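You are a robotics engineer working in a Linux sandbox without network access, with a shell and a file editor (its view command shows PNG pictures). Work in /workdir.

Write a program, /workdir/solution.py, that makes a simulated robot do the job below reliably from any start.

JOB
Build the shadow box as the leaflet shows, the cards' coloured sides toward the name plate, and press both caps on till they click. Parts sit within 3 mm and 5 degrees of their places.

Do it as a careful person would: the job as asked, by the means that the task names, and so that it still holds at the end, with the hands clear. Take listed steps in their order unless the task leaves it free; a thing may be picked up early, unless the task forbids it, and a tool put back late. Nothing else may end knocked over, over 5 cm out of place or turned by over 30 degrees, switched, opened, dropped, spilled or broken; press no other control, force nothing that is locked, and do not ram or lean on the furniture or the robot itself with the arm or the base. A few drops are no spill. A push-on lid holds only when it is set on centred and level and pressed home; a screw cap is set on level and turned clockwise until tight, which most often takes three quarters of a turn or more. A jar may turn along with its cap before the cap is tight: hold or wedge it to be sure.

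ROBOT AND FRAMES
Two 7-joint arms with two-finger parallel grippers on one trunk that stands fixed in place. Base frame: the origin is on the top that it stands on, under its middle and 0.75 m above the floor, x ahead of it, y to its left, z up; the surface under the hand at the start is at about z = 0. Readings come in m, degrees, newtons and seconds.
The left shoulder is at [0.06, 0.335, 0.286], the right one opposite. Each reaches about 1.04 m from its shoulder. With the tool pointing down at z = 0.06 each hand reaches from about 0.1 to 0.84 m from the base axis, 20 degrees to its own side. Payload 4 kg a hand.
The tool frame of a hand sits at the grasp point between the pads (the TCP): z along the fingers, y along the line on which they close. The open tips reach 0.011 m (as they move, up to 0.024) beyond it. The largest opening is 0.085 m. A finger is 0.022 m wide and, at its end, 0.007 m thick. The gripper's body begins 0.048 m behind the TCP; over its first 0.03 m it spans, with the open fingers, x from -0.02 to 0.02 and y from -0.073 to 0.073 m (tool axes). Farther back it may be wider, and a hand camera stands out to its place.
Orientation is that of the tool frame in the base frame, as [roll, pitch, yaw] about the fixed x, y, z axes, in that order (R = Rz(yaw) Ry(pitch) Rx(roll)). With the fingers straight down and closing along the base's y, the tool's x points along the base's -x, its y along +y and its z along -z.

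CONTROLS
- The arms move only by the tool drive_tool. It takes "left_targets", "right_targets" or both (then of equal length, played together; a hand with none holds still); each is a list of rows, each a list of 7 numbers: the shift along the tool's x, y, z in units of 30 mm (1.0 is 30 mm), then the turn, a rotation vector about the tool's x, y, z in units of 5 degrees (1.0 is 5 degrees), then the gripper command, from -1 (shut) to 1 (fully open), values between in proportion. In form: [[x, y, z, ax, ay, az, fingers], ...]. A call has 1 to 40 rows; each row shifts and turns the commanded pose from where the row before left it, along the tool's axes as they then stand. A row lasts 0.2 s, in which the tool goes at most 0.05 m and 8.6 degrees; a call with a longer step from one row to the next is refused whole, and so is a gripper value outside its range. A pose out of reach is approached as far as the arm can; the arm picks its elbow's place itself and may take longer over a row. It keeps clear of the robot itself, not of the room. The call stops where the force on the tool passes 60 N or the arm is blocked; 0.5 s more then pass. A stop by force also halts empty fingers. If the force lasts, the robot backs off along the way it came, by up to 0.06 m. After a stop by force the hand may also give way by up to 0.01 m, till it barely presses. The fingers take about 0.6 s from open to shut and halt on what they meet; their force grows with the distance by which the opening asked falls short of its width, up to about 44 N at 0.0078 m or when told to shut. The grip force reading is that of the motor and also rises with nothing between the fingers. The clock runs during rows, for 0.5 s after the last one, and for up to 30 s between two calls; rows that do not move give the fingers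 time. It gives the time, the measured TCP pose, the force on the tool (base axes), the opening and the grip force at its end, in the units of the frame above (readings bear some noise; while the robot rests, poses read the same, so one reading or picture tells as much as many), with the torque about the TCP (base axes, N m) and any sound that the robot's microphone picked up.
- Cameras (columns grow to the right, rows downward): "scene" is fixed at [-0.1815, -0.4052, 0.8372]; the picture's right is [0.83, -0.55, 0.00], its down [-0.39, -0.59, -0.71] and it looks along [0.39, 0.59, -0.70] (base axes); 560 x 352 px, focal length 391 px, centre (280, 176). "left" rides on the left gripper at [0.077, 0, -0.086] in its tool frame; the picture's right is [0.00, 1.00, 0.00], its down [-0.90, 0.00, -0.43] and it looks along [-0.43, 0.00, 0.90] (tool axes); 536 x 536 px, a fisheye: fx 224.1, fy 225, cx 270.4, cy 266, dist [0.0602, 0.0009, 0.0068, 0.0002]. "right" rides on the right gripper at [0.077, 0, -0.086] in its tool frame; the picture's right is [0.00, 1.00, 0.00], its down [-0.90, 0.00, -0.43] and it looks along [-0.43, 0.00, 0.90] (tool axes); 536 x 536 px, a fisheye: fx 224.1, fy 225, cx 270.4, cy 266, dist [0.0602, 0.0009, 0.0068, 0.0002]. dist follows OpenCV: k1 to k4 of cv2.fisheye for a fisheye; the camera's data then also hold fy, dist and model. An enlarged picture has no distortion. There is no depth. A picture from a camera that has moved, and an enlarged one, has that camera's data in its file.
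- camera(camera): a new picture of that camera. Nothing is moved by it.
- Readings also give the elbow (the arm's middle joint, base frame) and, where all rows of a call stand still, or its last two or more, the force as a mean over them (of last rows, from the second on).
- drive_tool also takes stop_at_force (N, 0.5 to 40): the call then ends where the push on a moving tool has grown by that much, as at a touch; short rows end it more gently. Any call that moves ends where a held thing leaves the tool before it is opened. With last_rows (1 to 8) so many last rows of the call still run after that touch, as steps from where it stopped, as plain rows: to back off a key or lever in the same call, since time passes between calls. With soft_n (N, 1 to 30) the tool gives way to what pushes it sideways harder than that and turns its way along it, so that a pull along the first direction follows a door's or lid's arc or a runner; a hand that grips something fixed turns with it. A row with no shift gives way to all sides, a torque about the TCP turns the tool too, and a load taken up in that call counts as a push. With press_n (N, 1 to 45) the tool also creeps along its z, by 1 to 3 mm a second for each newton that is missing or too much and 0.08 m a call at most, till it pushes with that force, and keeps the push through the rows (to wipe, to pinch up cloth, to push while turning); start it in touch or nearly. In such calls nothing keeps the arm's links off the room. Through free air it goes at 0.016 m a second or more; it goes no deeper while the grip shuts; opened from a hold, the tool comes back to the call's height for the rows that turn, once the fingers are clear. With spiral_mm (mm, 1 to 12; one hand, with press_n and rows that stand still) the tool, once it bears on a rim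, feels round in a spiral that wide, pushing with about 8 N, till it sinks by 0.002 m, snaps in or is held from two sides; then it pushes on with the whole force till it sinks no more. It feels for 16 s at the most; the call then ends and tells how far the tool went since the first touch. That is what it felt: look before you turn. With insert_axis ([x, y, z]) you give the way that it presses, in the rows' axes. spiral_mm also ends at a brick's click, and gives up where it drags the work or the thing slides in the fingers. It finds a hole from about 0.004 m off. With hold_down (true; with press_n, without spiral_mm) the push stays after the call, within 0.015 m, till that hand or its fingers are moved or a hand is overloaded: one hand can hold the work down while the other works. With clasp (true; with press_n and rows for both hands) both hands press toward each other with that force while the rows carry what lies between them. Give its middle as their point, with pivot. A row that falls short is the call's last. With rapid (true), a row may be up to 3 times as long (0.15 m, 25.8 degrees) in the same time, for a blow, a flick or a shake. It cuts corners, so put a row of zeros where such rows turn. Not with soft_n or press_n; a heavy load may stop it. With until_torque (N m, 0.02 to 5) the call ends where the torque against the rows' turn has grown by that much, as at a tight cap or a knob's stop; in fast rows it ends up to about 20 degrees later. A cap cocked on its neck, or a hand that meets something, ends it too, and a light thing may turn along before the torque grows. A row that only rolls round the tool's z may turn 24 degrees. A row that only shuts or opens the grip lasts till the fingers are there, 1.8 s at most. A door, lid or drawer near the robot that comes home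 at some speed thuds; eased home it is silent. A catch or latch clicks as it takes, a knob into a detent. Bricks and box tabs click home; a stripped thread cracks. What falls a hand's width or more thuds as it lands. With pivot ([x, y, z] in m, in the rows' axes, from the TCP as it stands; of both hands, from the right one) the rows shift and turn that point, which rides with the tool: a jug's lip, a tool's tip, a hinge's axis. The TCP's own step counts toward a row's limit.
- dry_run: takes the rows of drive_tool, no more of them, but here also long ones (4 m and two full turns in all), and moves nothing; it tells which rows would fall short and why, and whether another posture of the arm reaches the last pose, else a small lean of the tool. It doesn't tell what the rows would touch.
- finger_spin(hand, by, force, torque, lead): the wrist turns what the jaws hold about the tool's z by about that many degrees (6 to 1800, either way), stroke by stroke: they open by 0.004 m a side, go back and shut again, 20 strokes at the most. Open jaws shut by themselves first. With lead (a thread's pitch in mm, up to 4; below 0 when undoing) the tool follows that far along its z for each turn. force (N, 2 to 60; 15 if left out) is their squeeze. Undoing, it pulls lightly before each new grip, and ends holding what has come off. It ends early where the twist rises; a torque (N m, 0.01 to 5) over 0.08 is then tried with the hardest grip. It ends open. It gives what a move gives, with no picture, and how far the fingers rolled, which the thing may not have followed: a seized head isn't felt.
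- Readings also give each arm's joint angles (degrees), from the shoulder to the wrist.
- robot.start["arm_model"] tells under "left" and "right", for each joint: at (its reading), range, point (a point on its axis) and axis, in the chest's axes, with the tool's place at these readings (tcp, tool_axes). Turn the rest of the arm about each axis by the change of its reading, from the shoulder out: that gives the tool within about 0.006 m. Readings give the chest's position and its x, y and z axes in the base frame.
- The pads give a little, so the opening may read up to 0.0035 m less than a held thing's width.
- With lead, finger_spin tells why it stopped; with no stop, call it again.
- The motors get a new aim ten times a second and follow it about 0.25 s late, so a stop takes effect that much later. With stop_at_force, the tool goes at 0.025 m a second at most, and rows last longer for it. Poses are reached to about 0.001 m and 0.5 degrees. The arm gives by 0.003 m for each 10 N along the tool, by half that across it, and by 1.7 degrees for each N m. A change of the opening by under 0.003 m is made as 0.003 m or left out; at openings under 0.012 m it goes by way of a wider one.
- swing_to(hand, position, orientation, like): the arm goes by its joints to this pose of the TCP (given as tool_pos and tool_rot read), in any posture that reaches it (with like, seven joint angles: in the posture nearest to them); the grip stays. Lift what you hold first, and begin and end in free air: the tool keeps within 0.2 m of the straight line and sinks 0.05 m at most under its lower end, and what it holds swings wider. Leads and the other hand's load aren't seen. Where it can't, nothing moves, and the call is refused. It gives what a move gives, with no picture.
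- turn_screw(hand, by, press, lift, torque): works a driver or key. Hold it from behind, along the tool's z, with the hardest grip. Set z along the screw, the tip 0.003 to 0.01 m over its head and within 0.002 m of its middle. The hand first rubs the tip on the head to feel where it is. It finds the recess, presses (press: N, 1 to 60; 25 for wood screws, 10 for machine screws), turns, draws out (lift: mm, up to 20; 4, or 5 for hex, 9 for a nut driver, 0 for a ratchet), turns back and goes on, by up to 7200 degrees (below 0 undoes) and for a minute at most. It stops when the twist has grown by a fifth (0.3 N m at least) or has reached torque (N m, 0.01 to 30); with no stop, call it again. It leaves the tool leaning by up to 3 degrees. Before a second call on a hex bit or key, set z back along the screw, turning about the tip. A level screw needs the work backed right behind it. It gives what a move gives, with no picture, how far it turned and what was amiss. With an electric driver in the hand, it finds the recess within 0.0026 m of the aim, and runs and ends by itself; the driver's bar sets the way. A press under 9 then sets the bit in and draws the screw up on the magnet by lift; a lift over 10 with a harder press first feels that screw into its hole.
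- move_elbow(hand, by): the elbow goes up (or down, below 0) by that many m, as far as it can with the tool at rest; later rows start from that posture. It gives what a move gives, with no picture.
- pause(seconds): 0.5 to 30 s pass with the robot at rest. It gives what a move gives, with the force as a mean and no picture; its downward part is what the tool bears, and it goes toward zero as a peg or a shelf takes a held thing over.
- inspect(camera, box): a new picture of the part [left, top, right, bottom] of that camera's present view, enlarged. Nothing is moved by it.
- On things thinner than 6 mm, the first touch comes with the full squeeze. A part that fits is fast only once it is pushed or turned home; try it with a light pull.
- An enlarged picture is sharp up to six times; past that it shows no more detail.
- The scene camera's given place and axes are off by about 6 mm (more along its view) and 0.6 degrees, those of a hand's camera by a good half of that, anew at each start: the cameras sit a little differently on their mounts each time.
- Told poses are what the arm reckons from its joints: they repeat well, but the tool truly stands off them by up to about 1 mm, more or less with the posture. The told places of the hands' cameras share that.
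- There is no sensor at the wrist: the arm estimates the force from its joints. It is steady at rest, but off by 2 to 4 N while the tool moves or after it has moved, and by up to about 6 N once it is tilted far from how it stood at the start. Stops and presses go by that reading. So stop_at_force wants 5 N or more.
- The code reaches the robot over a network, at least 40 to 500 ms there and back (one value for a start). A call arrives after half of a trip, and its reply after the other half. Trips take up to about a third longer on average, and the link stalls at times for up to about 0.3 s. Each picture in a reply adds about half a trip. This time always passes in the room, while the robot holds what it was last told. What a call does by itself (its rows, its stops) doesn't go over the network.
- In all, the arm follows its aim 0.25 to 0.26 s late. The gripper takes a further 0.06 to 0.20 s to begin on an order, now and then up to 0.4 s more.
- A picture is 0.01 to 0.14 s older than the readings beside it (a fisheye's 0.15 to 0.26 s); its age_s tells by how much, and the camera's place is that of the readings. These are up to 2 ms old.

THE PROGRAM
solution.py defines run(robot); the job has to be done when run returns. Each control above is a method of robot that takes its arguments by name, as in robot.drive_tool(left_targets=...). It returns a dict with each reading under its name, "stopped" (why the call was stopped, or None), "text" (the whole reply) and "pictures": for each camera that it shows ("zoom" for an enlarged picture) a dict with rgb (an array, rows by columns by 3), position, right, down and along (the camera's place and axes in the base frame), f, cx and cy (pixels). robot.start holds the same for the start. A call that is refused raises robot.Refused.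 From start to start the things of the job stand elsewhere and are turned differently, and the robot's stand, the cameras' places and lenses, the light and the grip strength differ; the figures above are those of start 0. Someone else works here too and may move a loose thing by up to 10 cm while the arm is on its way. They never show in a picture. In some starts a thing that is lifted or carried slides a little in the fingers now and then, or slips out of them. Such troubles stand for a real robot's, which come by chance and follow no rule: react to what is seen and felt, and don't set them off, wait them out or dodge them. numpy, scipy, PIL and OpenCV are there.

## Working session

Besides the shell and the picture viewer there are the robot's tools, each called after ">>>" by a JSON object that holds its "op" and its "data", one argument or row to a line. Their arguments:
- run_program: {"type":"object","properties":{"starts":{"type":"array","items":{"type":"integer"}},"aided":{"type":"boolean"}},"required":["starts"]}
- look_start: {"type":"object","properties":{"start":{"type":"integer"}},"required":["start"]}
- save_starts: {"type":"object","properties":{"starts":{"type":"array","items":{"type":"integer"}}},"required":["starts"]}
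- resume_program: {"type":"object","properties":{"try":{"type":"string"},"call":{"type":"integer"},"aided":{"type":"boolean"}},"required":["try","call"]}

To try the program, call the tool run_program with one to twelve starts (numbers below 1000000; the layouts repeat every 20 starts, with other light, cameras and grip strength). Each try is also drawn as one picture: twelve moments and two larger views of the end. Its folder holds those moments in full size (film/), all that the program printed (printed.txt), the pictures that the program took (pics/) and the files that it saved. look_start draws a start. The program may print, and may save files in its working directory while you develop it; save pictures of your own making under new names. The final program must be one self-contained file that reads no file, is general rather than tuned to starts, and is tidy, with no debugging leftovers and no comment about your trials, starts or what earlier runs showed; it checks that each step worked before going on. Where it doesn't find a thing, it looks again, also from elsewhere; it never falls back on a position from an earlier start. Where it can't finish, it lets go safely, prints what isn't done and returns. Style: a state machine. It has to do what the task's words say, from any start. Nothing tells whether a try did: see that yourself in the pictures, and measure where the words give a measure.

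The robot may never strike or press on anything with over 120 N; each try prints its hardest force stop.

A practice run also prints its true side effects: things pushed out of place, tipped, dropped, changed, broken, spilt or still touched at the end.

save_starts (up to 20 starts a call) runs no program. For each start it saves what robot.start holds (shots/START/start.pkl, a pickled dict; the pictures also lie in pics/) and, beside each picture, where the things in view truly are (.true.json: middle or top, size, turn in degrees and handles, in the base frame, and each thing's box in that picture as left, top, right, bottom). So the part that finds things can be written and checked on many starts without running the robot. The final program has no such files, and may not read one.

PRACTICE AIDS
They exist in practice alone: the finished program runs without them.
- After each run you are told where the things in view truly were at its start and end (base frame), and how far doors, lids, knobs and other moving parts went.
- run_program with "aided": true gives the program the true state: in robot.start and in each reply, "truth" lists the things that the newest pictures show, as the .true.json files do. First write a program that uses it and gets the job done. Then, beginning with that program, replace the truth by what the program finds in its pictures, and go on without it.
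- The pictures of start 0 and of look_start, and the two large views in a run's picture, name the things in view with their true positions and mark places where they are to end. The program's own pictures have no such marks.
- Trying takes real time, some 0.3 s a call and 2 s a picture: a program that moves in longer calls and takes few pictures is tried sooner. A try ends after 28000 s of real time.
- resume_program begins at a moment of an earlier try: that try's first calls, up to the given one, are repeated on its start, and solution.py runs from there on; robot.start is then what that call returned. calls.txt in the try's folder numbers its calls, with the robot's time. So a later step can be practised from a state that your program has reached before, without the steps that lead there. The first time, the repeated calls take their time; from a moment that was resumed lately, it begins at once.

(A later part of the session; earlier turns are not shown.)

```bash
cd /workdir && cat src/50_arm.py src/55_hand.py src/58_plan.py
```

```text
# ------------------------------------------------------------------ the arms

class Kinematics:
    """The arm as a ball joint, an elbow and a ball joint: good enough to choose postures and grips."""

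    SWIVELS = np.radians(np.arange(-75, 76, 15))

    def __init__(self, model, chest):
        back, points, axes = np.eye(4), [], []
        for angle, point, axis in zip(np.radians(model["at"]), model["point"], model["axis"]):
            point, axis = apply(back, point), back[:3, :3] @ axis
            points.append(point)
            axes.append(axis)
            back = shift(*point) @ turn(unit(axis), -angle) @ shift(*-point) @ back
        tool = back @ pose(np.transpose(model["tool_axes"]), model["tcp"])
        self.signs = np.array([np.sign(axis[1 if i % 2 else 2]) for i, axis in enumerate(axes)])
        self.upright = tool[:3, :3]
        self.shoulder = chest + [points[0][0], points[0][1], points[1][2]]
        self.upper, self.fore, self.hand = np.diff([points[1][2], points[3][2], points[5][2], tool[2, 3]])
        self.limits = np.radians(model["range"])

    def wrist(self, T):
        return T[:3, 3] - self.hand * T[:3, 2]

    def postures(self, T):
        """Joint angles and elbow places that reach T with the elbow up, one for each swivel."""
        line = self.wrist(T) - self.shoulder
        span = np.linalg.norm(line)
        if not abs(self.upper - self.fore) < span < self.upper + self.fore:
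            return np.zeros((0, 7)), np.zeros((0, 3))
        line = line / span
        along = (self.upper ** 2 - self.fore ** 2 + span ** 2) / (2 * span)
        up = unit(Z - line * line[2])
        out = np.outer(np.cos(self.SWIVELS), up) + np.outer(np.sin(self.SWIVELS), np.cross(line, up))
        upper = along * line + np.sqrt(self.upper ** 2 - along ** 2) * out
        fore = unit(line * span - upper)
        hinge = unit(np.cross(upper, fore))
        shoulder = np.stack([np.cross(hinge, unit(upper)), hinge, unit(upper)], -1)
        forearm = np.stack([np.cross(hinge, fore), hinge, fore], -1)
        bend = np.arccos(np.sum(unit(upper) * fore, -1))
        first = self.euler(shoulder, lambda a: np.abs(a[:, 2]))
        last = self.euler(forearm.transpose(0, 2, 1) @ T[:3, :3] @ self.upright.T, lambda a: np.abs(a[:, 0]))
        return np.column_stack([first, bend, last]) * self.signs, self.shoulder + upper

    @staticmethod
    def euler(R, strain):
        """Of the two z-y-z angle sets of each rotation, the one of less strain."""
        a = np.column_stack([np.arctan2(R[:, 1, 2], R[:, 0, 2]), np.arccos(np.clip(R[:, 2, 2], -1, 1)),
                             np.arctan2(R[:, 2, 1], -R[:, 2, 0])])
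        b = wrap(a * [1, -1, 1] + [np.pi, 0, np.pi])
        return np.where((strain(a) <= strain(b))[:, None], a, b)

    def base_balls(self):
        return np.array([[*self.shoulder[:2], z, 0.05] for z in np.linspace(0.03, self.shoulder[2] + 0.03, 7)])

    def arm_balls(self, T, elbows):
        """Balls (x, y, z, radius) that cover the arm from the upper arm on, one set for each elbow place."""
        elbows, wrist = elbows[:, None], self.wrist(T)
        centres = np.concatenate([self.shoulder + (elbows - self.shoulder) * np.linspace(0.2, 1, 6)[:, None],
                                  elbows + (wrist - elbows) * np.linspace(0.2, 1, 5)[:, None]], 1)
        return np.concatenate([centres, np.full(centres.shape[:2] + (1,), 0.048)], -1)


CAMERA_PLACE = (0.077, 0, -0.086)
HAND_BALLS = np.array([[0, 0, -0.25, 0.045], [0, 0, -0.19, 0.045], [0, 0, -0.13, 0.045], [0.05, 0, -0.16, 0.04],
                       [0, 0.035, -0.075, 0.035], [0, -0.035, -0.075, 0.035], [*CAMERA_PLACE, 0.025], [0, 0, -0.02, 0.022]])
MAST_BALLS = np.array([[0, 0, z, 0.06 if z < 0.15 else 0.035] for z in np.arange(0.03, 0.9, 0.05)])


def hand_balls(T, load=()):
    """Balls that cover the hand, and the points (in the tool's axes) of what it carries, which need less room."""
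    balls = np.vstack([HAND_BALLS] + [[*point, -0.01] for point in load])
    return np.c_[apply(T, balls[:, :3]), balls[:, 3]]


def clearance(balls, others):
    """The least distance between the surfaces of two sets of balls."""
    distance = np.linalg.norm(balls[..., :, None, :3] - others[:, :3], axis=-1)
    return (distance - balls[..., :, None, 3] - others[:, 3]).min((-1, -2))


class Trouble(Exception):
    """A step didn't work; the state machine decides what to try next."""


class Hand:
    """One arm with its gripper and its camera."""

    FULL_OPENING = 0.085
    HIGH = 0.34

    def __init__(self, robot, side, readings, room):
        self.robot, self.side, self.readings, self.room = robot, side, readings, room
        self.kinematics = Kinematics(robot.start["arm_model"][side], np.array(robot.start["chest position"]))
        self.lens = View(robot.start["pictures"][side])
        self.camera = self.told_camera = inv(self.tool) @ self.lens.pose
        self.calibrated = False
        self.aim = self.tool
        self.opening = self.FULL_OPENING
        self.other = None
        self.heard = ""

    # Readings

    def reading(self, name):
        return np.array(self.readings[f"{self.side}_{name}"])

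    @property
    def tool(self):
        rotation = Rotation.from_euler("xyz", self.reading("tool_rot"), degrees=True).as_matrix()
        return pose(rotation, self.reading("tool_pos"))

    @property
    def eye(self):
        return apply(self.tool, self.camera[:3, 3])

    @property
    def gap(self):
        return float(self.reading("finger_gap"))

    # Planning

    def obstacles(self, other_too):
        """What this arm has to keep clear of: the mast, the other arm's base and, if asked, the rest of that arm."""
        other = self.other
        balls = [MAST_BALLS, other.kinematics.base_balls()]
        if other_too:
            balls += [hand_balls(other.tool), other.kinematics.arm_balls(other.tool, other.reading("elbow")[None])[0]]
        return np.vstack(balls)

    def strains(self, T, obstacles, load):
        """The postures that reach T and how awkward each one is (infinite where it won't do)."""
        arm = self.kinematics
        joints, elbows = arm.postures(T)
        balls = hand_balls(T, load)
        if len(joints) == 0 or not self.room.allows(balls):
            return np.zeros((len(arm.SWIVELS), 7)), np.full(len(arm.SWIVELS), np.inf)
        spare = np.minimum(joints - arm.limits[:, 0], arm.limits[:, 1] - joints) / DEG
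        spare[:, 3] = np.minimum(4 + 2 * spare[:, 3], joints[:, 3] / DEG - 20)
        room = np.minimum(clearance(arm.arm_balls(T, elbows), obstacles), clearance(balls, np.vstack([obstacles, arm.base_balls()])))
        strain = arm.SWIVELS ** 2 + np.sum(ramp(spare, 25, 0) ** 2, 1) + ramp(room, 0.06, 0.015) ** 2
        return joints, np.where((spare.min(1) > 4) & (room > 0.022), strain, np.inf)

    def strain(self, poses, obstacles, load=()):
        """How awkward it is to pass through the poses with little swinging of the elbow, and the joints to begin with.

        The load is taken up at the first pose.
        """
        swivels = self.kinematics.SWIVELS
        first, total = self.strains(poses[0], obstacles, ())
        last = first
        for T in poses[1:]:
            if np.isinf(total).all():
                break
            joints, strain = self.strains(T, obstacles, load)
            steps = total + 8 * np.subtract.outer(swivels, swivels) ** 2
            steps[np.abs(np.subtract.outer(joints[:, 6], last[:, 6])) > np.pi / 2] = np.inf
            first, last, total = first[steps.argmin(1)], joints, np.maximum(steps.min(1), strain)
        return total.min(), first[total.argmin()] if np.isfinite(total.min()) else None

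    def in_reach(self, poses):
        rows = [self.row(a, b) for a, b in zip([self.aim] + list(poses), poses)]
        return "short" not in self.robot.dry_run(**{self.side + "_targets": rows})["text"]

    def gate(self, T):
        """A high pose near T, well within reach, at which a swing may begin or end."""
        T = at_height(T, max(T[2, 3], self.HIGH))
        x, y, z = self.kinematics.wrist(T) - self.kinematics.shoulder
        out = np.hypot(x, y)
        wanted = np.clip(out, 0.2, np.sqrt(max(0.66 ** 2 - z ** 2, 0.05)))
        return shift(x * (wanted / out - 1), y * (wanted / out - 1)) @ T

    def vantages(self, target, distance, sight=-Z, spread=25 * DEG, other_too=True):
        """Tool poses from which the camera sees `target` from about that far along about `sight`, the best first."""
        obstacles, line = self.obstacles(other_too), np.array([-np.sin(12 * DEG), 0, np.cos(12 * DEG)])
        found = []
        for heading in np.arange(0, 360, 20) * DEG:
            for pitch in np.arange(-60, 61, 12) * DEG:
                T = turn(Z, heading) @ turn(Y, pitch) @ FINGERS_DOWN
                off = np.arccos(np.clip(T[:3, :3] @ line @ unit(sight), -1, 1))
                if off <= spread:
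                    T[:3, 3] = target - T[:3, :3] @ (self.camera[:3, 3] + distance * line)
                    strain = self.strain([T], obstacles)[0] if T[2, 3] > self.room.PARTS_TOP + 0.03 else np.inf
                    if np.isfinite(strain):
                        found.append((strain + 3 * off ** 2 + 0.3 * pitch ** 2 + 0.15 * apart(self.aim, T)[1], len(found), T))
        return [T for _, _, T in sorted(found)]

    # Moving

    def row(self, start, goal):
        v = untwist(inv(start) @ goal)
        return [float(n) for n in (*v[:3] / 0.03, *v[3:] / (5 * DEG), 2 * self.opening / self.FULL_OPENING - 1)]

    def drive(self, poses, **options):
        """Plays one row for each pose. Gives the reason of a stop, or None."""
        for first in range(0, len(poses), 40):
            part = poses[first:first + 40]
            rows = [self.row(a, b) for a, b in zip([self.aim] + part, part)]
            reply = self.robot.drive_tool(**{self.side + "_targets": rows}, **options)
            self.readings.update(reply)
            self.heard += str(reply.get("heard", ""))
            self.aim = part[-1]
            distance, angle = apart(self.aim, self.tool)
            if reply["stopped"] or distance > 15 * MM or angle > 4 * DEG:
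                self.aim = self.tool
                return reply["stopped"] or "fell short"
        return None

    def move(self, *goals, speed=0.2, rest=1, **options):
        """Goes through the poses in straight lines. Gives the reason of a stop, or None."""
        poses = []
        for start, goal in zip((self.aim,) + goals, goals):
            poses += between(start, goal, 0.2 * speed, 8 * DEG)
        return self.drive(poses + [goals[-1]] * rest, **options)

    def go(self, *goals, **options):
        stop = self.move(*goals, **options)
        if stop:
            raise Trouble(f"the {self.side} hand was stopped: {stop}")

    def settle(self, goal, points):
        """Goes to a pose and corrects it till the points (in the tool's axes) read as being in their places."""
        for _ in range(4):
            self.go(goal @ inv(self.tool) @ self.aim, speed=0.08)
            if np.abs(apply(goal, points) - apply(self.tool, points))[:, :2].max() < 0.5 * MM:
                break

    def set_opening(self, opening):
        self.opening = opening
        self.drive([self.aim] * 4)

    def press(self, force, lift, **options):
        """Pushes down till that force is reached, takes the push off again and lifts the hand."""
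        self.drive([self.aim] * 10, press_n=force, **options)
        note('pressed', self.readings['text'][:300] if options else '', untwist(inv(self.aim) @ self.tool) * S6)
        self.aim = self.tool
        self.move(raised(self.aim, lift + 0.55 * MM * force), speed=0.06)
        note('relieved', untwist(inv(self.aim) @ self.tool) * S6, self.reading('contact_force'))
        self.aim = self.tool

    def rise(self):
        """Takes the hand up, clear of everything on the table."""
        if self.aim[2, 3] < self.HIGH - 0.01:
            self.move(at_height(self.aim, max(self.aim[2, 3], self.room.PARTS_TOP + 0.04)), self.gate(self.aim), rest=0)

    def travel(self, goal, like=None):
        """Takes the empty hand to a pose in free air, with the arm in an easy posture."""
        obstacles = self.obstacles(True)
        if like is None and apart(self.aim, goal)[0] < 0.2 and min(self.aim[2, 3], goal[2, 3]) > self.room.PARTS_TOP + 0.03:
            way = between(self.aim, goal, 0.05, 30 * DEG)
            if self.strain([self.aim] + way, obstacles)[0] < 1 and self.in_reach(way):
                return self.go(goal)
        self.rise()
        gate = self.gate(goal)
        way = [at_height(goal, max(goal[2, 3], self.room.PARTS_TOP + 0.04)), goal]
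        joints = self.strain([gate] + way, obstacles)[1]
        joints = like if joints is None else joints
        if joints is None:
            raise Trouble(f"the {self.side} hand has no way to its goal")
        angles = Rotation.from_matrix(gate[:3, :3]).as_euler("xyz", degrees=True)
        try:
            reply = self.robot.swing_to(hand=self.side, position=gate[:3, 3].tolist(), orientation=angles.tolist(),
                                        like=np.degrees(joints).tolist())
        except self.robot.Refused as refusal:
            raise Trouble(f"the {self.side} arm can't swing there: {refusal}")
        self.readings.update(reply)
        self.aim = gate if apart(gate, self.tool)[0] < 3 * MM else self.tool
        if apart(self.aim, goal)[0] > MM:
            if not self.in_reach(way):
                raise Trouble(f"the {self.side} hand can't reach its goal")
            self.go(*way)

    def visit(self, poses):
        """Travels to the first of the poses that the arm can get to."""
        for goal in poses[:4]:
            try:
                return self.travel(goal)
            except Trouble:
                continue
        raise Trouble(f"the {self.side} hand finds no place to look from")

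    @property
    def parking_place(self):
        x, y, _ = self.kinematics.shoulder
        return np.array([x + 0.2, 2 * y, self.HIGH + 0.02])

    @property
    def parked(self):
        return np.linalg.norm(self.aim[:3, 3] - self.parking_place) < 0.02

    def park(self):
        """Takes the hand out to its own side, away from the other arm's work."""
        if not self.parked:
            places = [flat(*self.parking_place, yaw) @ FINGERS_DOWN for yaw in np.arange(4) * np.pi / 2]
            obstacles = self.obstacles(False)
            self.visit(sorted(places, key=lambda T: self.strain([T], obstacles)[0] + 0.1 * apart(self.aim, T)[1]))

    # Looking

    def look(self, points=None):
        """A new picture, taken once the arm is at rest: the whole view, or an enlarged one that holds the points."""
        self.readings.update(self.robot.pause(seconds=0.5))
        if points is None:
            picture = self.robot.camera(camera=self.side)["pictures"][self.side]
        else:
            picture = self.robot.inspect(camera=self.side, box=self.box_around(points))["pictures"]["zoom"]
        return View(picture, self.tool @ self.camera, self.tool, self.gap)

    def box_around(self, points):
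        """The box in the fisheye picture whose enlargement just holds the points."""
        local = apply(inv(self.tool @ self.camera), points)
        plane = np.clip(local[:, :2] / np.maximum(local[:, 2:], 1e-3), -1.6, 1.6)
        middle, half = (plane.min(0) + plane.max(0)) / 2, max(np.ptp(plane, axis=0).max() / 2, 0.2)
        wanted = np.r_[middle - half, middle + half]
        window = wanted.copy()
        for _ in range(12):
            box = np.clip(self.lens.pixels(np.c_[window.reshape(2, 2), [1, 1]]).ravel(), 0, self.lens.size[0])
            rays = self.lens.directions([(u, v) for u in np.linspace(box[0], box[2], 5) for v in np.linspace(box[1], box[3], 5)])
            shown = rays[:, :2] / np.maximum(rays[:, 2:], 0.2)
            window += 0.4 * (wanted - np.r_[shown.min(0), shown.max(0)])
        return [int(round(n)) for n in box]


class Room:
    """The space that the hands may use. The leaflet's easel rises beyond the parts, so they keep high out there."""

    PARTS_TOP = 0.145
    EASEL_TOP = 0.27

    def __init__(self):
        self.parts_end = 0.42

    def allows(self, balls):
        beyond = balls[:, 0] + 0.8 * np.abs(balls[:, 3]) - self.parts_end
        floor = np.clip(1.45 * beyond, 0, self.EASEL_TOP)
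        return bool(np.all((balls[:, 2] - balls[:, 3] > floor) & (beyond < 0.3)))


# ------------------------------------------------------------------ planning a carry

CARRY_HEIGHT = 0.162


def tips_at(point, heading=0.0, lean=0.0, opening=0.0):
    """The tool's pose that puts the fingertips at a point. The camera stands out toward `heading`; `lean` tips it down."""
    return shift(*point) @ turn(Z, heading) @ turn(Y, lean) @ FINGERS_DOWN @ shift(z=-finger_reach(opening))


class Plan:
    """Which hand takes a part, how it holds it (the tool's pose in the part's axes) and how it carries it.

    `seat` is the part's pose in the frame's axes at the end. Where the arm can't fold far enough to take a card all the
    way down, it lets it glide the last `let_go_height` of its slot.
    """

    def __init__(self, hand, part, grip, seat, let_go_height, spin, detour, stand_off):
        self.hand, self.part, self.grip, self.seat, self.let_go_height = hand, part, grip, seat, let_go_height
        self.spin, self.detour, self.stand_off = spin, detour, stand_off
        self.key = hand.side, grip.tobytes(), let_go_height
        self.joints = None

    def over(self, T, up=Z):
        """The part's pose when it is lifted from T till it passes over everything."""
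        return shift(*up / up[2] * (CARRY_HEIGHT - apply(T, self.part.corners)[:, 2].min())) @ T

    def hover(self, frame):
        """The part's pose short of its seat, at which the camera sees both it and the frame."""
        target = self.over(frame @ self.seat)
        stand_off = self.stand_off * (1, 0.85, 0.7)[self.part.troubles % 3]
        return shift(*-stand_off * unit((target @ self.grip)[:3, 0] * [1, 1, 0])) @ target

    def way(self, start, goal, back=False):
        """The tool's poses that carry the part from one pose to another, turning it the planned way round."""
        half = -self.spin / 2 if back else self.spin / 2
        spin = half + wrap(yaw_of(goal) - yaw_of(start) - half)
        start, goal = start @ self.grip, goal @ self.grip
        rest = untwist(inv(turn(Z, spin) @ start) @ goal)[3:]
        distance = apart(start, goal)[0]
        count = int(max(3, (abs(spin) + np.linalg.norm(rest)) / (25 * DEG), distance / 0.07))
        poses = []
        for share in np.linspace(0, 1, count + 1)[1:]:
            T = turn(Z, share * spin) @ start @ turn(rest, share)
            bulge = min(self.detour, distance) * np.sin(np.pi * share)
            T[:3, 3] = (1 - share) * start[:3, 3] + share * goal[:3, 3] + bulge * X
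            poses.append(T)
        return poses

    def route(self, frame):
        """All of the tool's poses from the grasp to the release."""
        source, lifted, target = self.part.pose, self.over(self.part.pose, self.part.up), frame @ self.seat
        return ([source @ self.grip, lifted @ self.grip] + self.way(lifted, self.hover(frame)) +
                [self.over(target) @ self.grip, raised(target, self.let_go_height) @ self.grip])


def draft_plans(hand, part, frame):
    """The plans whose two ends the hand reaches, each with the strain there and what it costs besides."""
    obstacles = hand.obstacles(False)
    for cost, grip in part.grips():
        at_source = hand.strain([part.pose @ grip], obstacles)[0]
        for seat, height in itertools.product(part.seats, part.let_go_heights) if np.isfinite(at_source) else ():
            at_ends = max(at_source, hand.strain([raised(frame @ seat, height) @ grip], obstacles)[0])
            short = wrap(yaw_of(frame @ seat) - yaw_of(part.pose))
            spins = (short, short - np.copysign(2 * np.pi, short)) if np.isfinite(at_ends) else ()
            for spin, detour, stand_off in itertools.product(spins, (0, 0.08), part.stand_offs):
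                extra = 30 * height + 0.03 * abs(spin) + detour + 20 * (part.stand_offs[0] - stand_off) + 0.15 * hand.parked
                yield at_ends, cost + extra, Plan(hand, part, grip, seat, height, spin, detour, stand_off)


def make_plans(hands, part, frame, count=6):
    """The easiest ways to bring a part to a seat, the best first, leaving out those that the arm has refused."""
    drafts, found = [draft for hand in hands for draft in draft_plans(hand, part, frame)], {}
    for at_ends, cost, plan in sorted(drafts, key=lambda draft: draft[0] + draft[1]):
        if sum(total <= at_ends + cost for total, _ in found.values()) >= count:
            break
        to_beat = found.get(plan.key, (np.inf,))[0]
        if at_ends + cost < to_beat and plan.key not in part.refused:
            load = apply(inv(plan.grip), part.corners)
            strain, plan.joints = plan.hand.strain(plan.route(frame), plan.hand.obstacles(False), load)
            if strain + cost < to_beat:
                found[plan.key] = strain + cost, plan
    return [plan for _, plan in sorted(found.values(), key=lambda entry: entry[0])[:count]]
```

```bash
cd /workdir && cat src/10_geometry.py src/20_view.py src/30_edges.py src/40_parts.py
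```

```text
import contextlib
import itertools

import cv2
import numpy as np
from scipy import ndimage
from scipy.optimize import least_squares, linear_sum_assignment
from scipy.spatial.transform import Rotation

MM = 0.001
DEG = np.pi / 180
X, Y, Z = np.eye(3)


# ------------------------------------------------------------------ geometry

def pose(rotation=None, position=(0, 0, 0)):
    T = np.eye(4)
    if rotation is not None:
        T[:3, :3] = rotation
    T[:3, 3] = position
    return T


def shift(x=0.0, y=0.0, z=0.0):
    return pose(None, (x, y, z))


def turn(axis, angle):
    return pose(cv2.Rodrigues(np.asarray(axis, float) * angle)[0])


def twist(v):
    """The pose made of a shift v[:3] and a rotation vector v[3:]."""
    return pose(cv2.Rodrigues(np.asarray(v[3:], float))[0], v[:3])


def untwist(T):
    return np.r_[T[:3, 3], Rotation.from_matrix(T[:3, :3]).as_rotvec()]


def inv(T):
    return pose(T[:3, :3].T, -T[:3, :3].T @ T[:3, 3])


def apply(T, points):
    return np.asarray(points, float) @ T[:3, :3].T + T[:3, 3]


def flat(x, y, z, yaw):
    return shift(x, y, z) @ turn(Z, yaw)


def yaw_of(T):
    return np.arctan2(T[1, 0], T[0, 0])


def tilt_of(T):
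    return np.arccos(np.clip(T[2, 2], -1, 1))


def levelled(T, z):
    return flat(T[0, 3], T[1, 3], z, yaw_of(T))


def raised(T, height):
    return shift(z=height) @ T


def at_height(T, z):
    return raised(T, z - T[2, 3])


def apart(A, B):
    """Distance and angle between two poses."""
    v = untwist(inv(A) @ B)
    return np.linalg.norm(v[:3]), np.linalg.norm(v[3:])


def between(start, goal, step, turn_step):
    """Evenly spaced poses on the straight way from start to goal, goal included."""
    distance, angle = apart(start, goal)
    count = int(max(1, np.ceil(distance / step), np.ceil(angle / turn_step)))
    v = untwist(inv(start) @ goal)
    return [start @ twist(v * (i + 1) / count) for i in range(count)]


def wrap(angle):
    return (angle + np.pi) % (2 * np.pi) - np.pi


def unit(v):
    return v / (np.linalg.norm(v, axis=-1, keepdims=True) + 1e-12)


def box_corners(low, high):
    return np.array([[x, y, z] for x in (low[0], high[0]) for y in (low[1], high[1]) for z in (low[2], high[2])])


FINGERS_DOWN = turn(X, np.pi)


# ------------------------------------------------------------------ pictures

class View:
    """A picture and the camera that took it. For a hand's camera, `tool` and `gap` tell where the fingers are."""

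    def __init__(self, picture, camera=None, tool=None, gap=0.0):
        rgb = np.asarray(picture["rgb"], np.float32)
        self.image = np.dstack([rgb, rgb.min(2)])
        axes = np.column_stack([picture["right"], picture["down"], picture["along"]])
        self.pose = pose(Rotation.from_matrix(axes).as_matrix(), picture["position"]) if camera is None else camera
        self.tool, self.gap = tool, gap
        self.focal = np.array([picture["f"], picture.get("fy", picture["f"])])
        self.centre = np.array([picture["cx"], picture["cy"]]) - 0.5
        self.dist = picture.get("dist")
        self.size = np.array(rgb.shape[1::-1])

    @property
    def eye(self):
        return self.pose[:3, 3]

    def pixels(self, local):
        """Pixels of points given in the camera's axes."""
        if self.dist is None:
            return self.centre + self.focal * local[..., :2] / np.maximum(local[..., 2:], 1e-4)
        radius = np.linalg.norm(local[..., :2], axis=-1, keepdims=True) + 1e-12
        angle = np.arctan2(radius, local[..., 2:])
        bent = angle * (1 + sum(k * angle ** (2 * i + 2) for i, k in enumerate(self.dist)))
        return self.centre + self.focal * local[..., :2] * bent / radius

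    def directions(self, pixels):
        """Rays through pixels, in the camera's axes."""
        plane = (np.asarray(pixels, float) - self.centre) / self.focal
        if self.dist is None:
            return unit(np.concatenate([plane, np.ones_like(plane[..., :1])], -1))
        bent = np.linalg.norm(plane, axis=-1, keepdims=True) + 1e-12
        angle = bent
        for _ in range(12):
            angle = (angle + bent / (1 + sum(k * angle ** (2 * i + 2) for i, k in enumerate(self.dist)))) / 2
        return np.concatenate([plane / bent * np.sin(angle), np.cos(angle)], -1)

    def project(self, points):
        return self.pixels(apply(inv(self.pose), points))

    def on_level(self, pixels, z):
        """Where the rays through pixels meet the height z."""
        rays = self.directions(pixels) @ self.pose[:3, :3].T
        return self.eye + rays * (z - self.eye[2]) / np.minimum(rays[..., 2:], -1e-3)

    def inside(self, pixels, margin=1):
        return np.all((pixels >= margin) & (pixels <= self.size - 1 - margin), axis=-1)

    def sample(self, pixels, image=None):
        image = self.image if image is None else image
        where = [pixels[..., 1], pixels[..., 0]]
        if image.ndim == 2:
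            return ndimage.map_coordinates(image, where, order=1, mode="nearest")
        return np.stack([self.sample(pixels, image[..., c]) for c in range(image.shape[2])], -1)

    def colours(self, points):
        return self.sample(self.project(points))[..., :3]

    def shows(self, points):
        """Which points lie within the picture and not behind the hand's own fingers."""
        local = apply(inv(self.pose), points)
        seen = self.inside(self.pixels(local), 3) & (unit(local)[..., 2] > (0.1 if self.dist is None else 0.45))
        if self.tool is not None:
            eye, points = apply(inv(self.tool), self.eye), apply(inv(self.tool), points)
            share = (eye[0] - 13 * MM) / np.maximum(eye[0] - points[..., 0], 1e-6)
            crossing = eye + (points - eye) * np.minimum(share, 10)[..., None]
            behind_tips = finger_reach(self.gap) + 3 * MM - crossing[..., 2]
            sideways = np.abs(crossing[..., 1])
            beside = sideways > self.gap / 2 + 10 * MM + 0.8 * behind_tips
            through = 1.3 * sideways < self.gap / 2 + 0.15 * np.maximum(behind_tips - 40 * MM, 0)
            seen &= (share > 1) | (behind_tips < 0) | beside | (through & (behind_tips < 74 * MM))
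        return seen

    def tones(self):
        """Maps of what the picture's pixels look like, measured against the table's grey."""
        rgb = cv2.GaussianBlur(self.image[..., :3], (0, 0), 0.7)
        brightness = rgb.mean(2)
        plain = (np.ptp(rgb, axis=2) < 0.3 * brightness) & (brightness > 70) & (rgb.max(2) < 250)
        grey = np.median(rgb[plain], 0) if plain.mean() > 0.02 else np.full(3, 170.0)
        red, green, blue = np.moveaxis(rgb / grey, 2, 0) + 0.02
        level = (red + green + blue) / 3
        yellowish = ramp(green / red, 0.62, 0.70) * ramp(green / red, 1.08, 1.0) * ramp(level, 0.2, 0.35)
        vivid = ramp(1 - np.minimum(np.minimum(red, green), blue) / np.maximum(np.maximum(red, green), blue), 0.14, 0.28)
        white = self.image[..., 3] / grey.mean()
        return {"dark": ramp(level, 0.75, 0.6) * (1 - vivid),
                "pale": ramp(level, 0.6, 0.75) * (1 - vivid),
                "vivid": vivid * ramp(level, 0.1, 0.25),
                "wood": yellowish * ramp(blue / red, 0.86, 0.74),
                "gold": ramp(green / red, 0.62, 0.70) * ramp(green / red, 1.2, 1.1) * ramp(blue / green, 0.72, 0.54),
                "line": ramp(cv2.morphologyEx(white, cv2.MORPH_TOPHAT, np.ones((5, 5))), 0.05, 0.35)}


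def ramp(value, zero, one):
    return np.clip((value - zero) / (one - zero), 0, 1)


def finger_reach(gap):
    """How far the fingertips stand beyond the TCP at an opening."""
    return 24 * MM - 13 * MM * (gap / 0.085) ** 2


def around(T, half):
    return T[0, 3] - half, T[0, 3] + half, T[1, 3] - half, T[1, 3] + half


def search(view, layers, yaws, area, count=1, cell=2.5 * MM):
    """The best places for a thing that stands level, as (score, pose) pairs.

    Each layer is (height, tone, weight, rectangles); a rectangle is (x0, x1, y0, y1) in the thing's axes. The score is
    the weighted mean of the tones over the rectangles.
    """
    tones = view.tones()
    xs, ys = np.arange(area[0], area[1], cell), np.arange(area[2], area[3], cell)
    grid = np.stack(np.meshgrid(xs, ys), -1)
    half = int(max(np.hypot(max(map(abs, r[:2])), max(map(abs, r[2:]))) for layer in layers for r in layer[3]) / cell) + 2
    fine = (np.arange(3 * (2 * half + 1)) - 3 * half - 1) * cell / 3
    plans = []
    for z, tone, weight, rectangles in layers:
        points = np.dstack([grid, np.full(grid.shape[:2], z)])
        plan = np.where(view.shows(points), view.sample(view.project(points), tones[tone]), 0.25)
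        stencil = sum(np.outer((fine >= y0) & (fine <= y1), (fine >= x0) & (fine <= x1)) for x0, x1, y0, y1 in rectangles)
        stencil = cv2.resize((stencil > 0).astype(np.float32), (2 * half + 1,) * 2, interpolation=cv2.INTER_AREA)
        plans.append((plan.astype(np.float32), stencil * weight / stencil.sum()))
    best, best_yaw = np.full(grid.shape[:2], -np.inf), np.zeros(grid.shape[:2])
    for yaw in yaws:
        spin = cv2.getRotationMatrix2D((half, half), -np.degrees(yaw), 1)
        score = sum(cv2.filter2D(plan, -1, cv2.warpAffine(stencil, spin, stencil.shape), borderType=cv2.BORDER_CONSTANT)
                    for plan, stencil in plans)
        best_yaw[score > best] = yaw
        best = np.maximum(best, score)
    found = []
    for _ in range(count):
        row, column = np.unravel_index(best.argmax(), best.shape)
        found.append((best[row, column], flat(xs[column], ys[row], 0, best_yaw[row, column])))
        best[np.linalg.norm(grid - grid[row, column], axis=-1) < 14 * MM] = -np.inf
    return found


# ------------------------------------------------------------------ fitting outlines to pictures

# Colour steps across an edge, as weights on red, green, blue and the least of the three.
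DARKER = np.array([-1.0, -1.0, -1.0, 0.0]) / 3
BLUER = np.array([0.0, 0.0, 1.0, 0.0])
LESS_WARM = np.array([-0.7, -0.3, 1.0, 0.0])
LESS_WHITE = np.array([0.0, 0.0, 0.0, -1.0])
ANY_STEP = np.zeros(4)


def edge(start, end, outward, step, spacing=3 * MM, trim=1 * MM):
    """Points on a straight edge, as rows of place, tangent, outward direction and the colour step outward."""
    start, end = np.array(start, float), np.array(end, float)
    length = np.linalg.norm(end - start)
    count = max(2, int((length - 2 * trim) / spacing) + 1)
    places = start + np.outer(np.linspace(trim, length - trim, count), unit(end - start))
    return np.hstack([places, np.tile(np.r_[unit(end - start), outward, step], (count, 1))])


def ring(centre, radius, step, count=20):
    """Points on a level circle, in the form that `edge` gives."""
    angle = np.arange(count) * 2 * np.pi / count
    outward = np.column_stack([np.cos(angle), np.sin(angle), 0 * angle])
    return np.hstack([centre + radius * outward, np.cross(Z, outward), outward, np.tile(step, (count, 1))])


def box_outline(low, high, eye, step, spacing, trim=1 * MM):
    """The silhouette of a box, in the form that `edge` gives."""
    bounds, axes, edges = np.array([low, high], float), np.eye(3), []
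    for along, (i, j) in itertools.product(range(3), itertools.product((0, 1), repeat=2)):
        a, b = (along + 1) % 3, (along + 2) % 3
        normals = (2 * i - 1) * axes[a], (2 * j - 1) * axes[b]
        start = bounds[0, along] * axes[along] + bounds[i, a] * axes[a] + bounds[j, b] * axes[b]
        facing = [normal @ (eye - start) > 0 for normal in normals]
        length = bounds[1, along] - bounds[0, along]
        if facing[0] != facing[1]:
            edges.append(edge(start, start + length * axes[along], normals[facing.index(False)], step,
                              min(spacing, length / 40), min(trim, length / 4)))
    return np.vstack(edges)


def find_edges(view, T, edges, reach, least=2.5):
    """Searches across each edge point, up to `reach` metres.

    Gives the pixels found, the edges' normals in the picture, the metres that a pixel spans there, and a mask.
    """
    places, along, outward = apply(T, edges[:, :3]), edges[:, 3:6] @ T[:3, :3].T, edges[:, 6:9] @ T[:3, :3].T
    across = unit(np.cross(along, places - view.eye))
    across *= np.where(np.sum(across * outward, -1) < 0, -1, 1)[:, None]
    pixels = view.project(places)
    tangent = unit(view.project(places + 0.1 * MM * along) - pixels)
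    normal = tangent[:, ::-1] * [1, -1]
    zoom = np.sum((view.project(places + 0.1 * MM * across) - pixels) * normal, -1) / (0.1 * MM)
    normal *= np.sign(zoom)[:, None]
    span = np.clip(reach * np.abs(zoom), 1.5, 40)
    steps = np.arange(-np.ceil(span.max()) - 4, np.ceil(span.max()) + 4.1, 0.5)
    line = pixels[:, None] + steps[:, None] * normal[:, None]
    profile = np.mean([view.sample(line + side * tangent[:, None]) for side in (-1.5, 0, 1.5)], 0)
    slope = 2 * ndimage.gaussian_filter1d(profile, 1.8, axis=1, order=1)
    signed = np.any(edges[:, 9:] != 0, axis=1)[:, None]
    strength = np.where(signed, np.einsum("nsc,nc->ns", slope, edges[:, 9:]), np.sqrt(np.mean(slope ** 2, -1)))
    left, middle, right = strength[:, :-2], strength[:, 1:-1], strength[:, 2:]
    offset = steps[1:-1] / span[:, None]
    merit = np.where((middle >= left) & (middle > right) & (np.abs(offset) <= 1), middle * (1 - 0.5 * offset ** 2), 0)
    rows, best = np.arange(len(edges)), merit.argmax(1)
    a, b, c = left[rows, best], middle[rows, best], right[rows, best]
    peak = steps[best + 1] + 0.25 * np.clip((a - c) / np.minimum(a - 2 * b + c, -1e-6), -1, 1)
    found = pixels + peak[:, None] * normal
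    return found, normal, 1 / np.maximum(np.abs(zoom), 1), (merit[rows, best] > least) & view.inside(found, 3)


def refine(view, outline, start, slack, reaches, hidden, least):
    """One fit of `fit_outline`."""
    slack = np.array(slack, float)
    free = np.flatnonzero(slack)
    change, share = np.zeros(6), 0.0
    for reach in np.array(reaches) * MM:
        T = start @ twist(change)
        edges = outline(apply(inv(T), view.eye))
        places = apply(T, edges[:, :3])
        edges = edges[view.shows(places) & (True if hidden is None else ~hidden(view, places))]
        if len(edges) < 8:
            return T, 0.0
        found, normal, scale, good = find_edges(view, T, edges, reach, least)
        if good.sum() < 8:
            return T, 0.0

        def misses(v):
            return (np.sum((view.project(apply(start @ twist(v), edges[:, :3])) - found) * normal, -1) * scale)[good]

        tolerance = np.maximum(reach / 4, 0.4 * scale[good])
        for _ in range(5):
            miss = misses(change)
            jacobian = np.column_stack([(misses(change + 1e-5 * np.eye(6)[i]) - miss) / 1e-5 for i in free])
            weight = 1 / (1 + (miss / tolerance) ** 2) / (3 * tolerance) ** 2
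            normal_matrix = jacobian.T @ (jacobian * weight[:, None]) + np.diag(slack[free] ** -2)
            change[free] -= np.linalg.solve(normal_matrix, jacobian.T @ (weight * miss) + change[free] / slack[free] ** 2)
        share = np.sum(np.abs(misses(change)) < 2 * tolerance) / len(edges)
    return start @ twist(change), share


def fit_outline(view, outline, starts, slack, reaches, hidden=None, least=2.5):
    """Moves a thing from each of the starts till its outline lies on the picture's edges, and keeps the best fit.

    outline(eye) gives the edges seen from a place in the thing's axes. slack is the expected error of a start along
    and about its own axes, 0 where it is known. reaches tells how many mm are searched in each round.
    hidden(view, points) marks points that can't be seen.
    Gives the pose and the share of its visible outline that was found where it belongs.
    """
    return max((refine(view, outline, start, slack, reaches, hidden, least) for start in starts), key=lambda fit: fit[1])


def nudged(T, axes=(X, Y)):
    """A pose and its neighbours along the axes, as starts for a fit."""
    return [T] + [shift(*step * axis) @ T for axis in axes for step in (-4 * MM, 4 * MM)]


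# ------------------------------------------------------------------ the frame
# Its axes: x across the walls, y from the name plate to the back, the origin on the table between the pins.

WALL_TOP, FLOOR, PIN_TOP = 126.5 * MM, 15.4 * MM, 142.5 * MM
WALL_OUT, WALL_END, APRON = 98 * MM, 72 * MM, 94.1 * MM
RIB_IN, RIB_OUT, RIB_HALF, RIB_END = 74.6 * MM, 80.8 * MM, 6.42 * MM, 70.85 * MM
SLOT_PITCH, PIN_X = 19 * MM, 89.5 * MM
RIB_SPANS = [(max(y - RIB_HALF, -RIB_END), min(y + RIB_HALF, RIB_END)) for y in (np.arange(8) - 3.5) * SLOT_PITCH]
RIB_SPANS[0], RIB_SPANS[-1] = (-RIB_END, RIB_SPANS[0][1]), (RIB_SPANS[-1][0], RIB_END)
FRAME_BOX = box_corners((-0.106, -0.082, 0.11), (0.106, 0.082, 0.14))
FRAME_LAYERS = [
    (WALL_TOP, "dark", 0.35, [(-0.096, -0.084, -0.07, 0.07), (0.084, 0.096, -0.07, 0.07)]),
    (WALL_TOP, "wood", 0.45, [(x - 0.003, x + 0.003, *span) for x in (-0.0777, 0.0777) for span in RIB_SPANS]),
    (WALL_TOP, "wood", -0.3, [(x - 0.003, x + 0.003, y - 0.002, y + 0.002)
                              for x in (-0.079, 0.079) for y in (np.arange(7) - 3) * SLOT_PITCH]),
    (FLOOR, "wood", 0.2, [(-0.042, 0.042, -0.09, -0.073)])]


def frame_outline(eye):
    edges = []
    for side in (-1, 1):
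        x = side * X
        if side * eye[0] < WALL_OUT:
            edges += [edge((side * WALL_OUT, end * 0.02, WALL_TOP), (side * WALL_OUT, end * 0.07, WALL_TOP), x, ANY_STEP, 5 * MM)
                      for end in (-1, 1)]
        edges += [edge((side * 0.083, end * WALL_END, WALL_TOP), (side * 0.097, end * WALL_END, WALL_TOP), end * Y, ANY_STEP)
                  for end in (-1, 1) if end * eye[1] < WALL_END]
        inner, outer = side * RIB_IN, side * RIB_OUT
        for near, far in RIB_SPANS:
            edges += [edge((outer, near, WALL_TOP), (outer, far, WALL_TOP), x, DARKER, 4 * MM, 2 * MM),
                      edge((inner, near, WALL_TOP), (inner, far, WALL_TOP), -x, DARKER, 8 * MM, 3 * MM),
                      edge((inner, near, WALL_TOP), (outer, near, WALL_TOP), -Y, DARKER, trim=2 * MM),
                      edge((inner, far, WALL_TOP), (outer, far, WALL_TOP), Y, DARKER, trim=2 * MM)]
        edges.append(ring(np.array([side * PIN_X, 0, PIN_TOP]), 2 * MM, DARKER, 8))
    return np.vstack(edges)


def covered(view, frame, point):
    """Whether the frame stands on the line of sight to a point."""
    local = apply(inv(frame), np.linspace(point, view.eye, 60))
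    return bool(np.any(np.all(np.abs(local) < (WALL_OUT + 0.01, APRON + 0.005, PIN_TOP + 0.015), axis=1)))


def slot_pose(index):
    """Where the middle of a card's top edge belongs; slot 0 is at the back."""
    return shift(y=(3 - index) * SLOT_PITCH, z=FLOOR + CARD_HEIGHT)


def lock_frame(view, guess, spins=(0,)):
    """The frame's pose with all six freedoms, from a guess that may be a rib's width off; None where no frame fits."""
    def fit(starts):
        return fit_outline(view, frame_outline, starts, [8 * MM] * 3 + [0.6 * DEG] * 2 + [3 * DEG], (5, 3, 1.5, 0.8, 0.5))

    T, share = fit([guess])
    if share < 0.88:
        yaws = yaw_of(guess) + np.add.outer(spins, np.arange(-12, 13, 2) * DEG).ravel()
        T, share = fit([guess] + [T for _, T in search(view, FRAME_LAYERS, yaws, around(guess, 0.16), 3, 2 * MM)])
    return T if share > 0.55 else None


def solve_mount(told, frame, tools, sightings):
    """The camera's pose on the tool and the frame's pose that agree best with the frame's poses as the camera saw them."""
    top = shift(z=WALL_TOP)

    def unpack(v):
        return told @ twist(v[:6]), frame @ flat(v[6], v[7], 0, v[8])

    def misses(v):
        camera, placed = unpack(v)
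        seen = [untwist(inv(placed @ top) @ tool @ camera @ sighting @ top) / np.repeat([0.5 * MM, 0.1 * DEG], 3)
                for tool, sighting in zip(tools, sightings)]
        return np.concatenate(seen + [v[:6] / np.repeat([4 * MM, 0.4 * DEG], 3)])

    return unpack(least_squares(misses, np.zeros(9), x_scale=MM).x)
```

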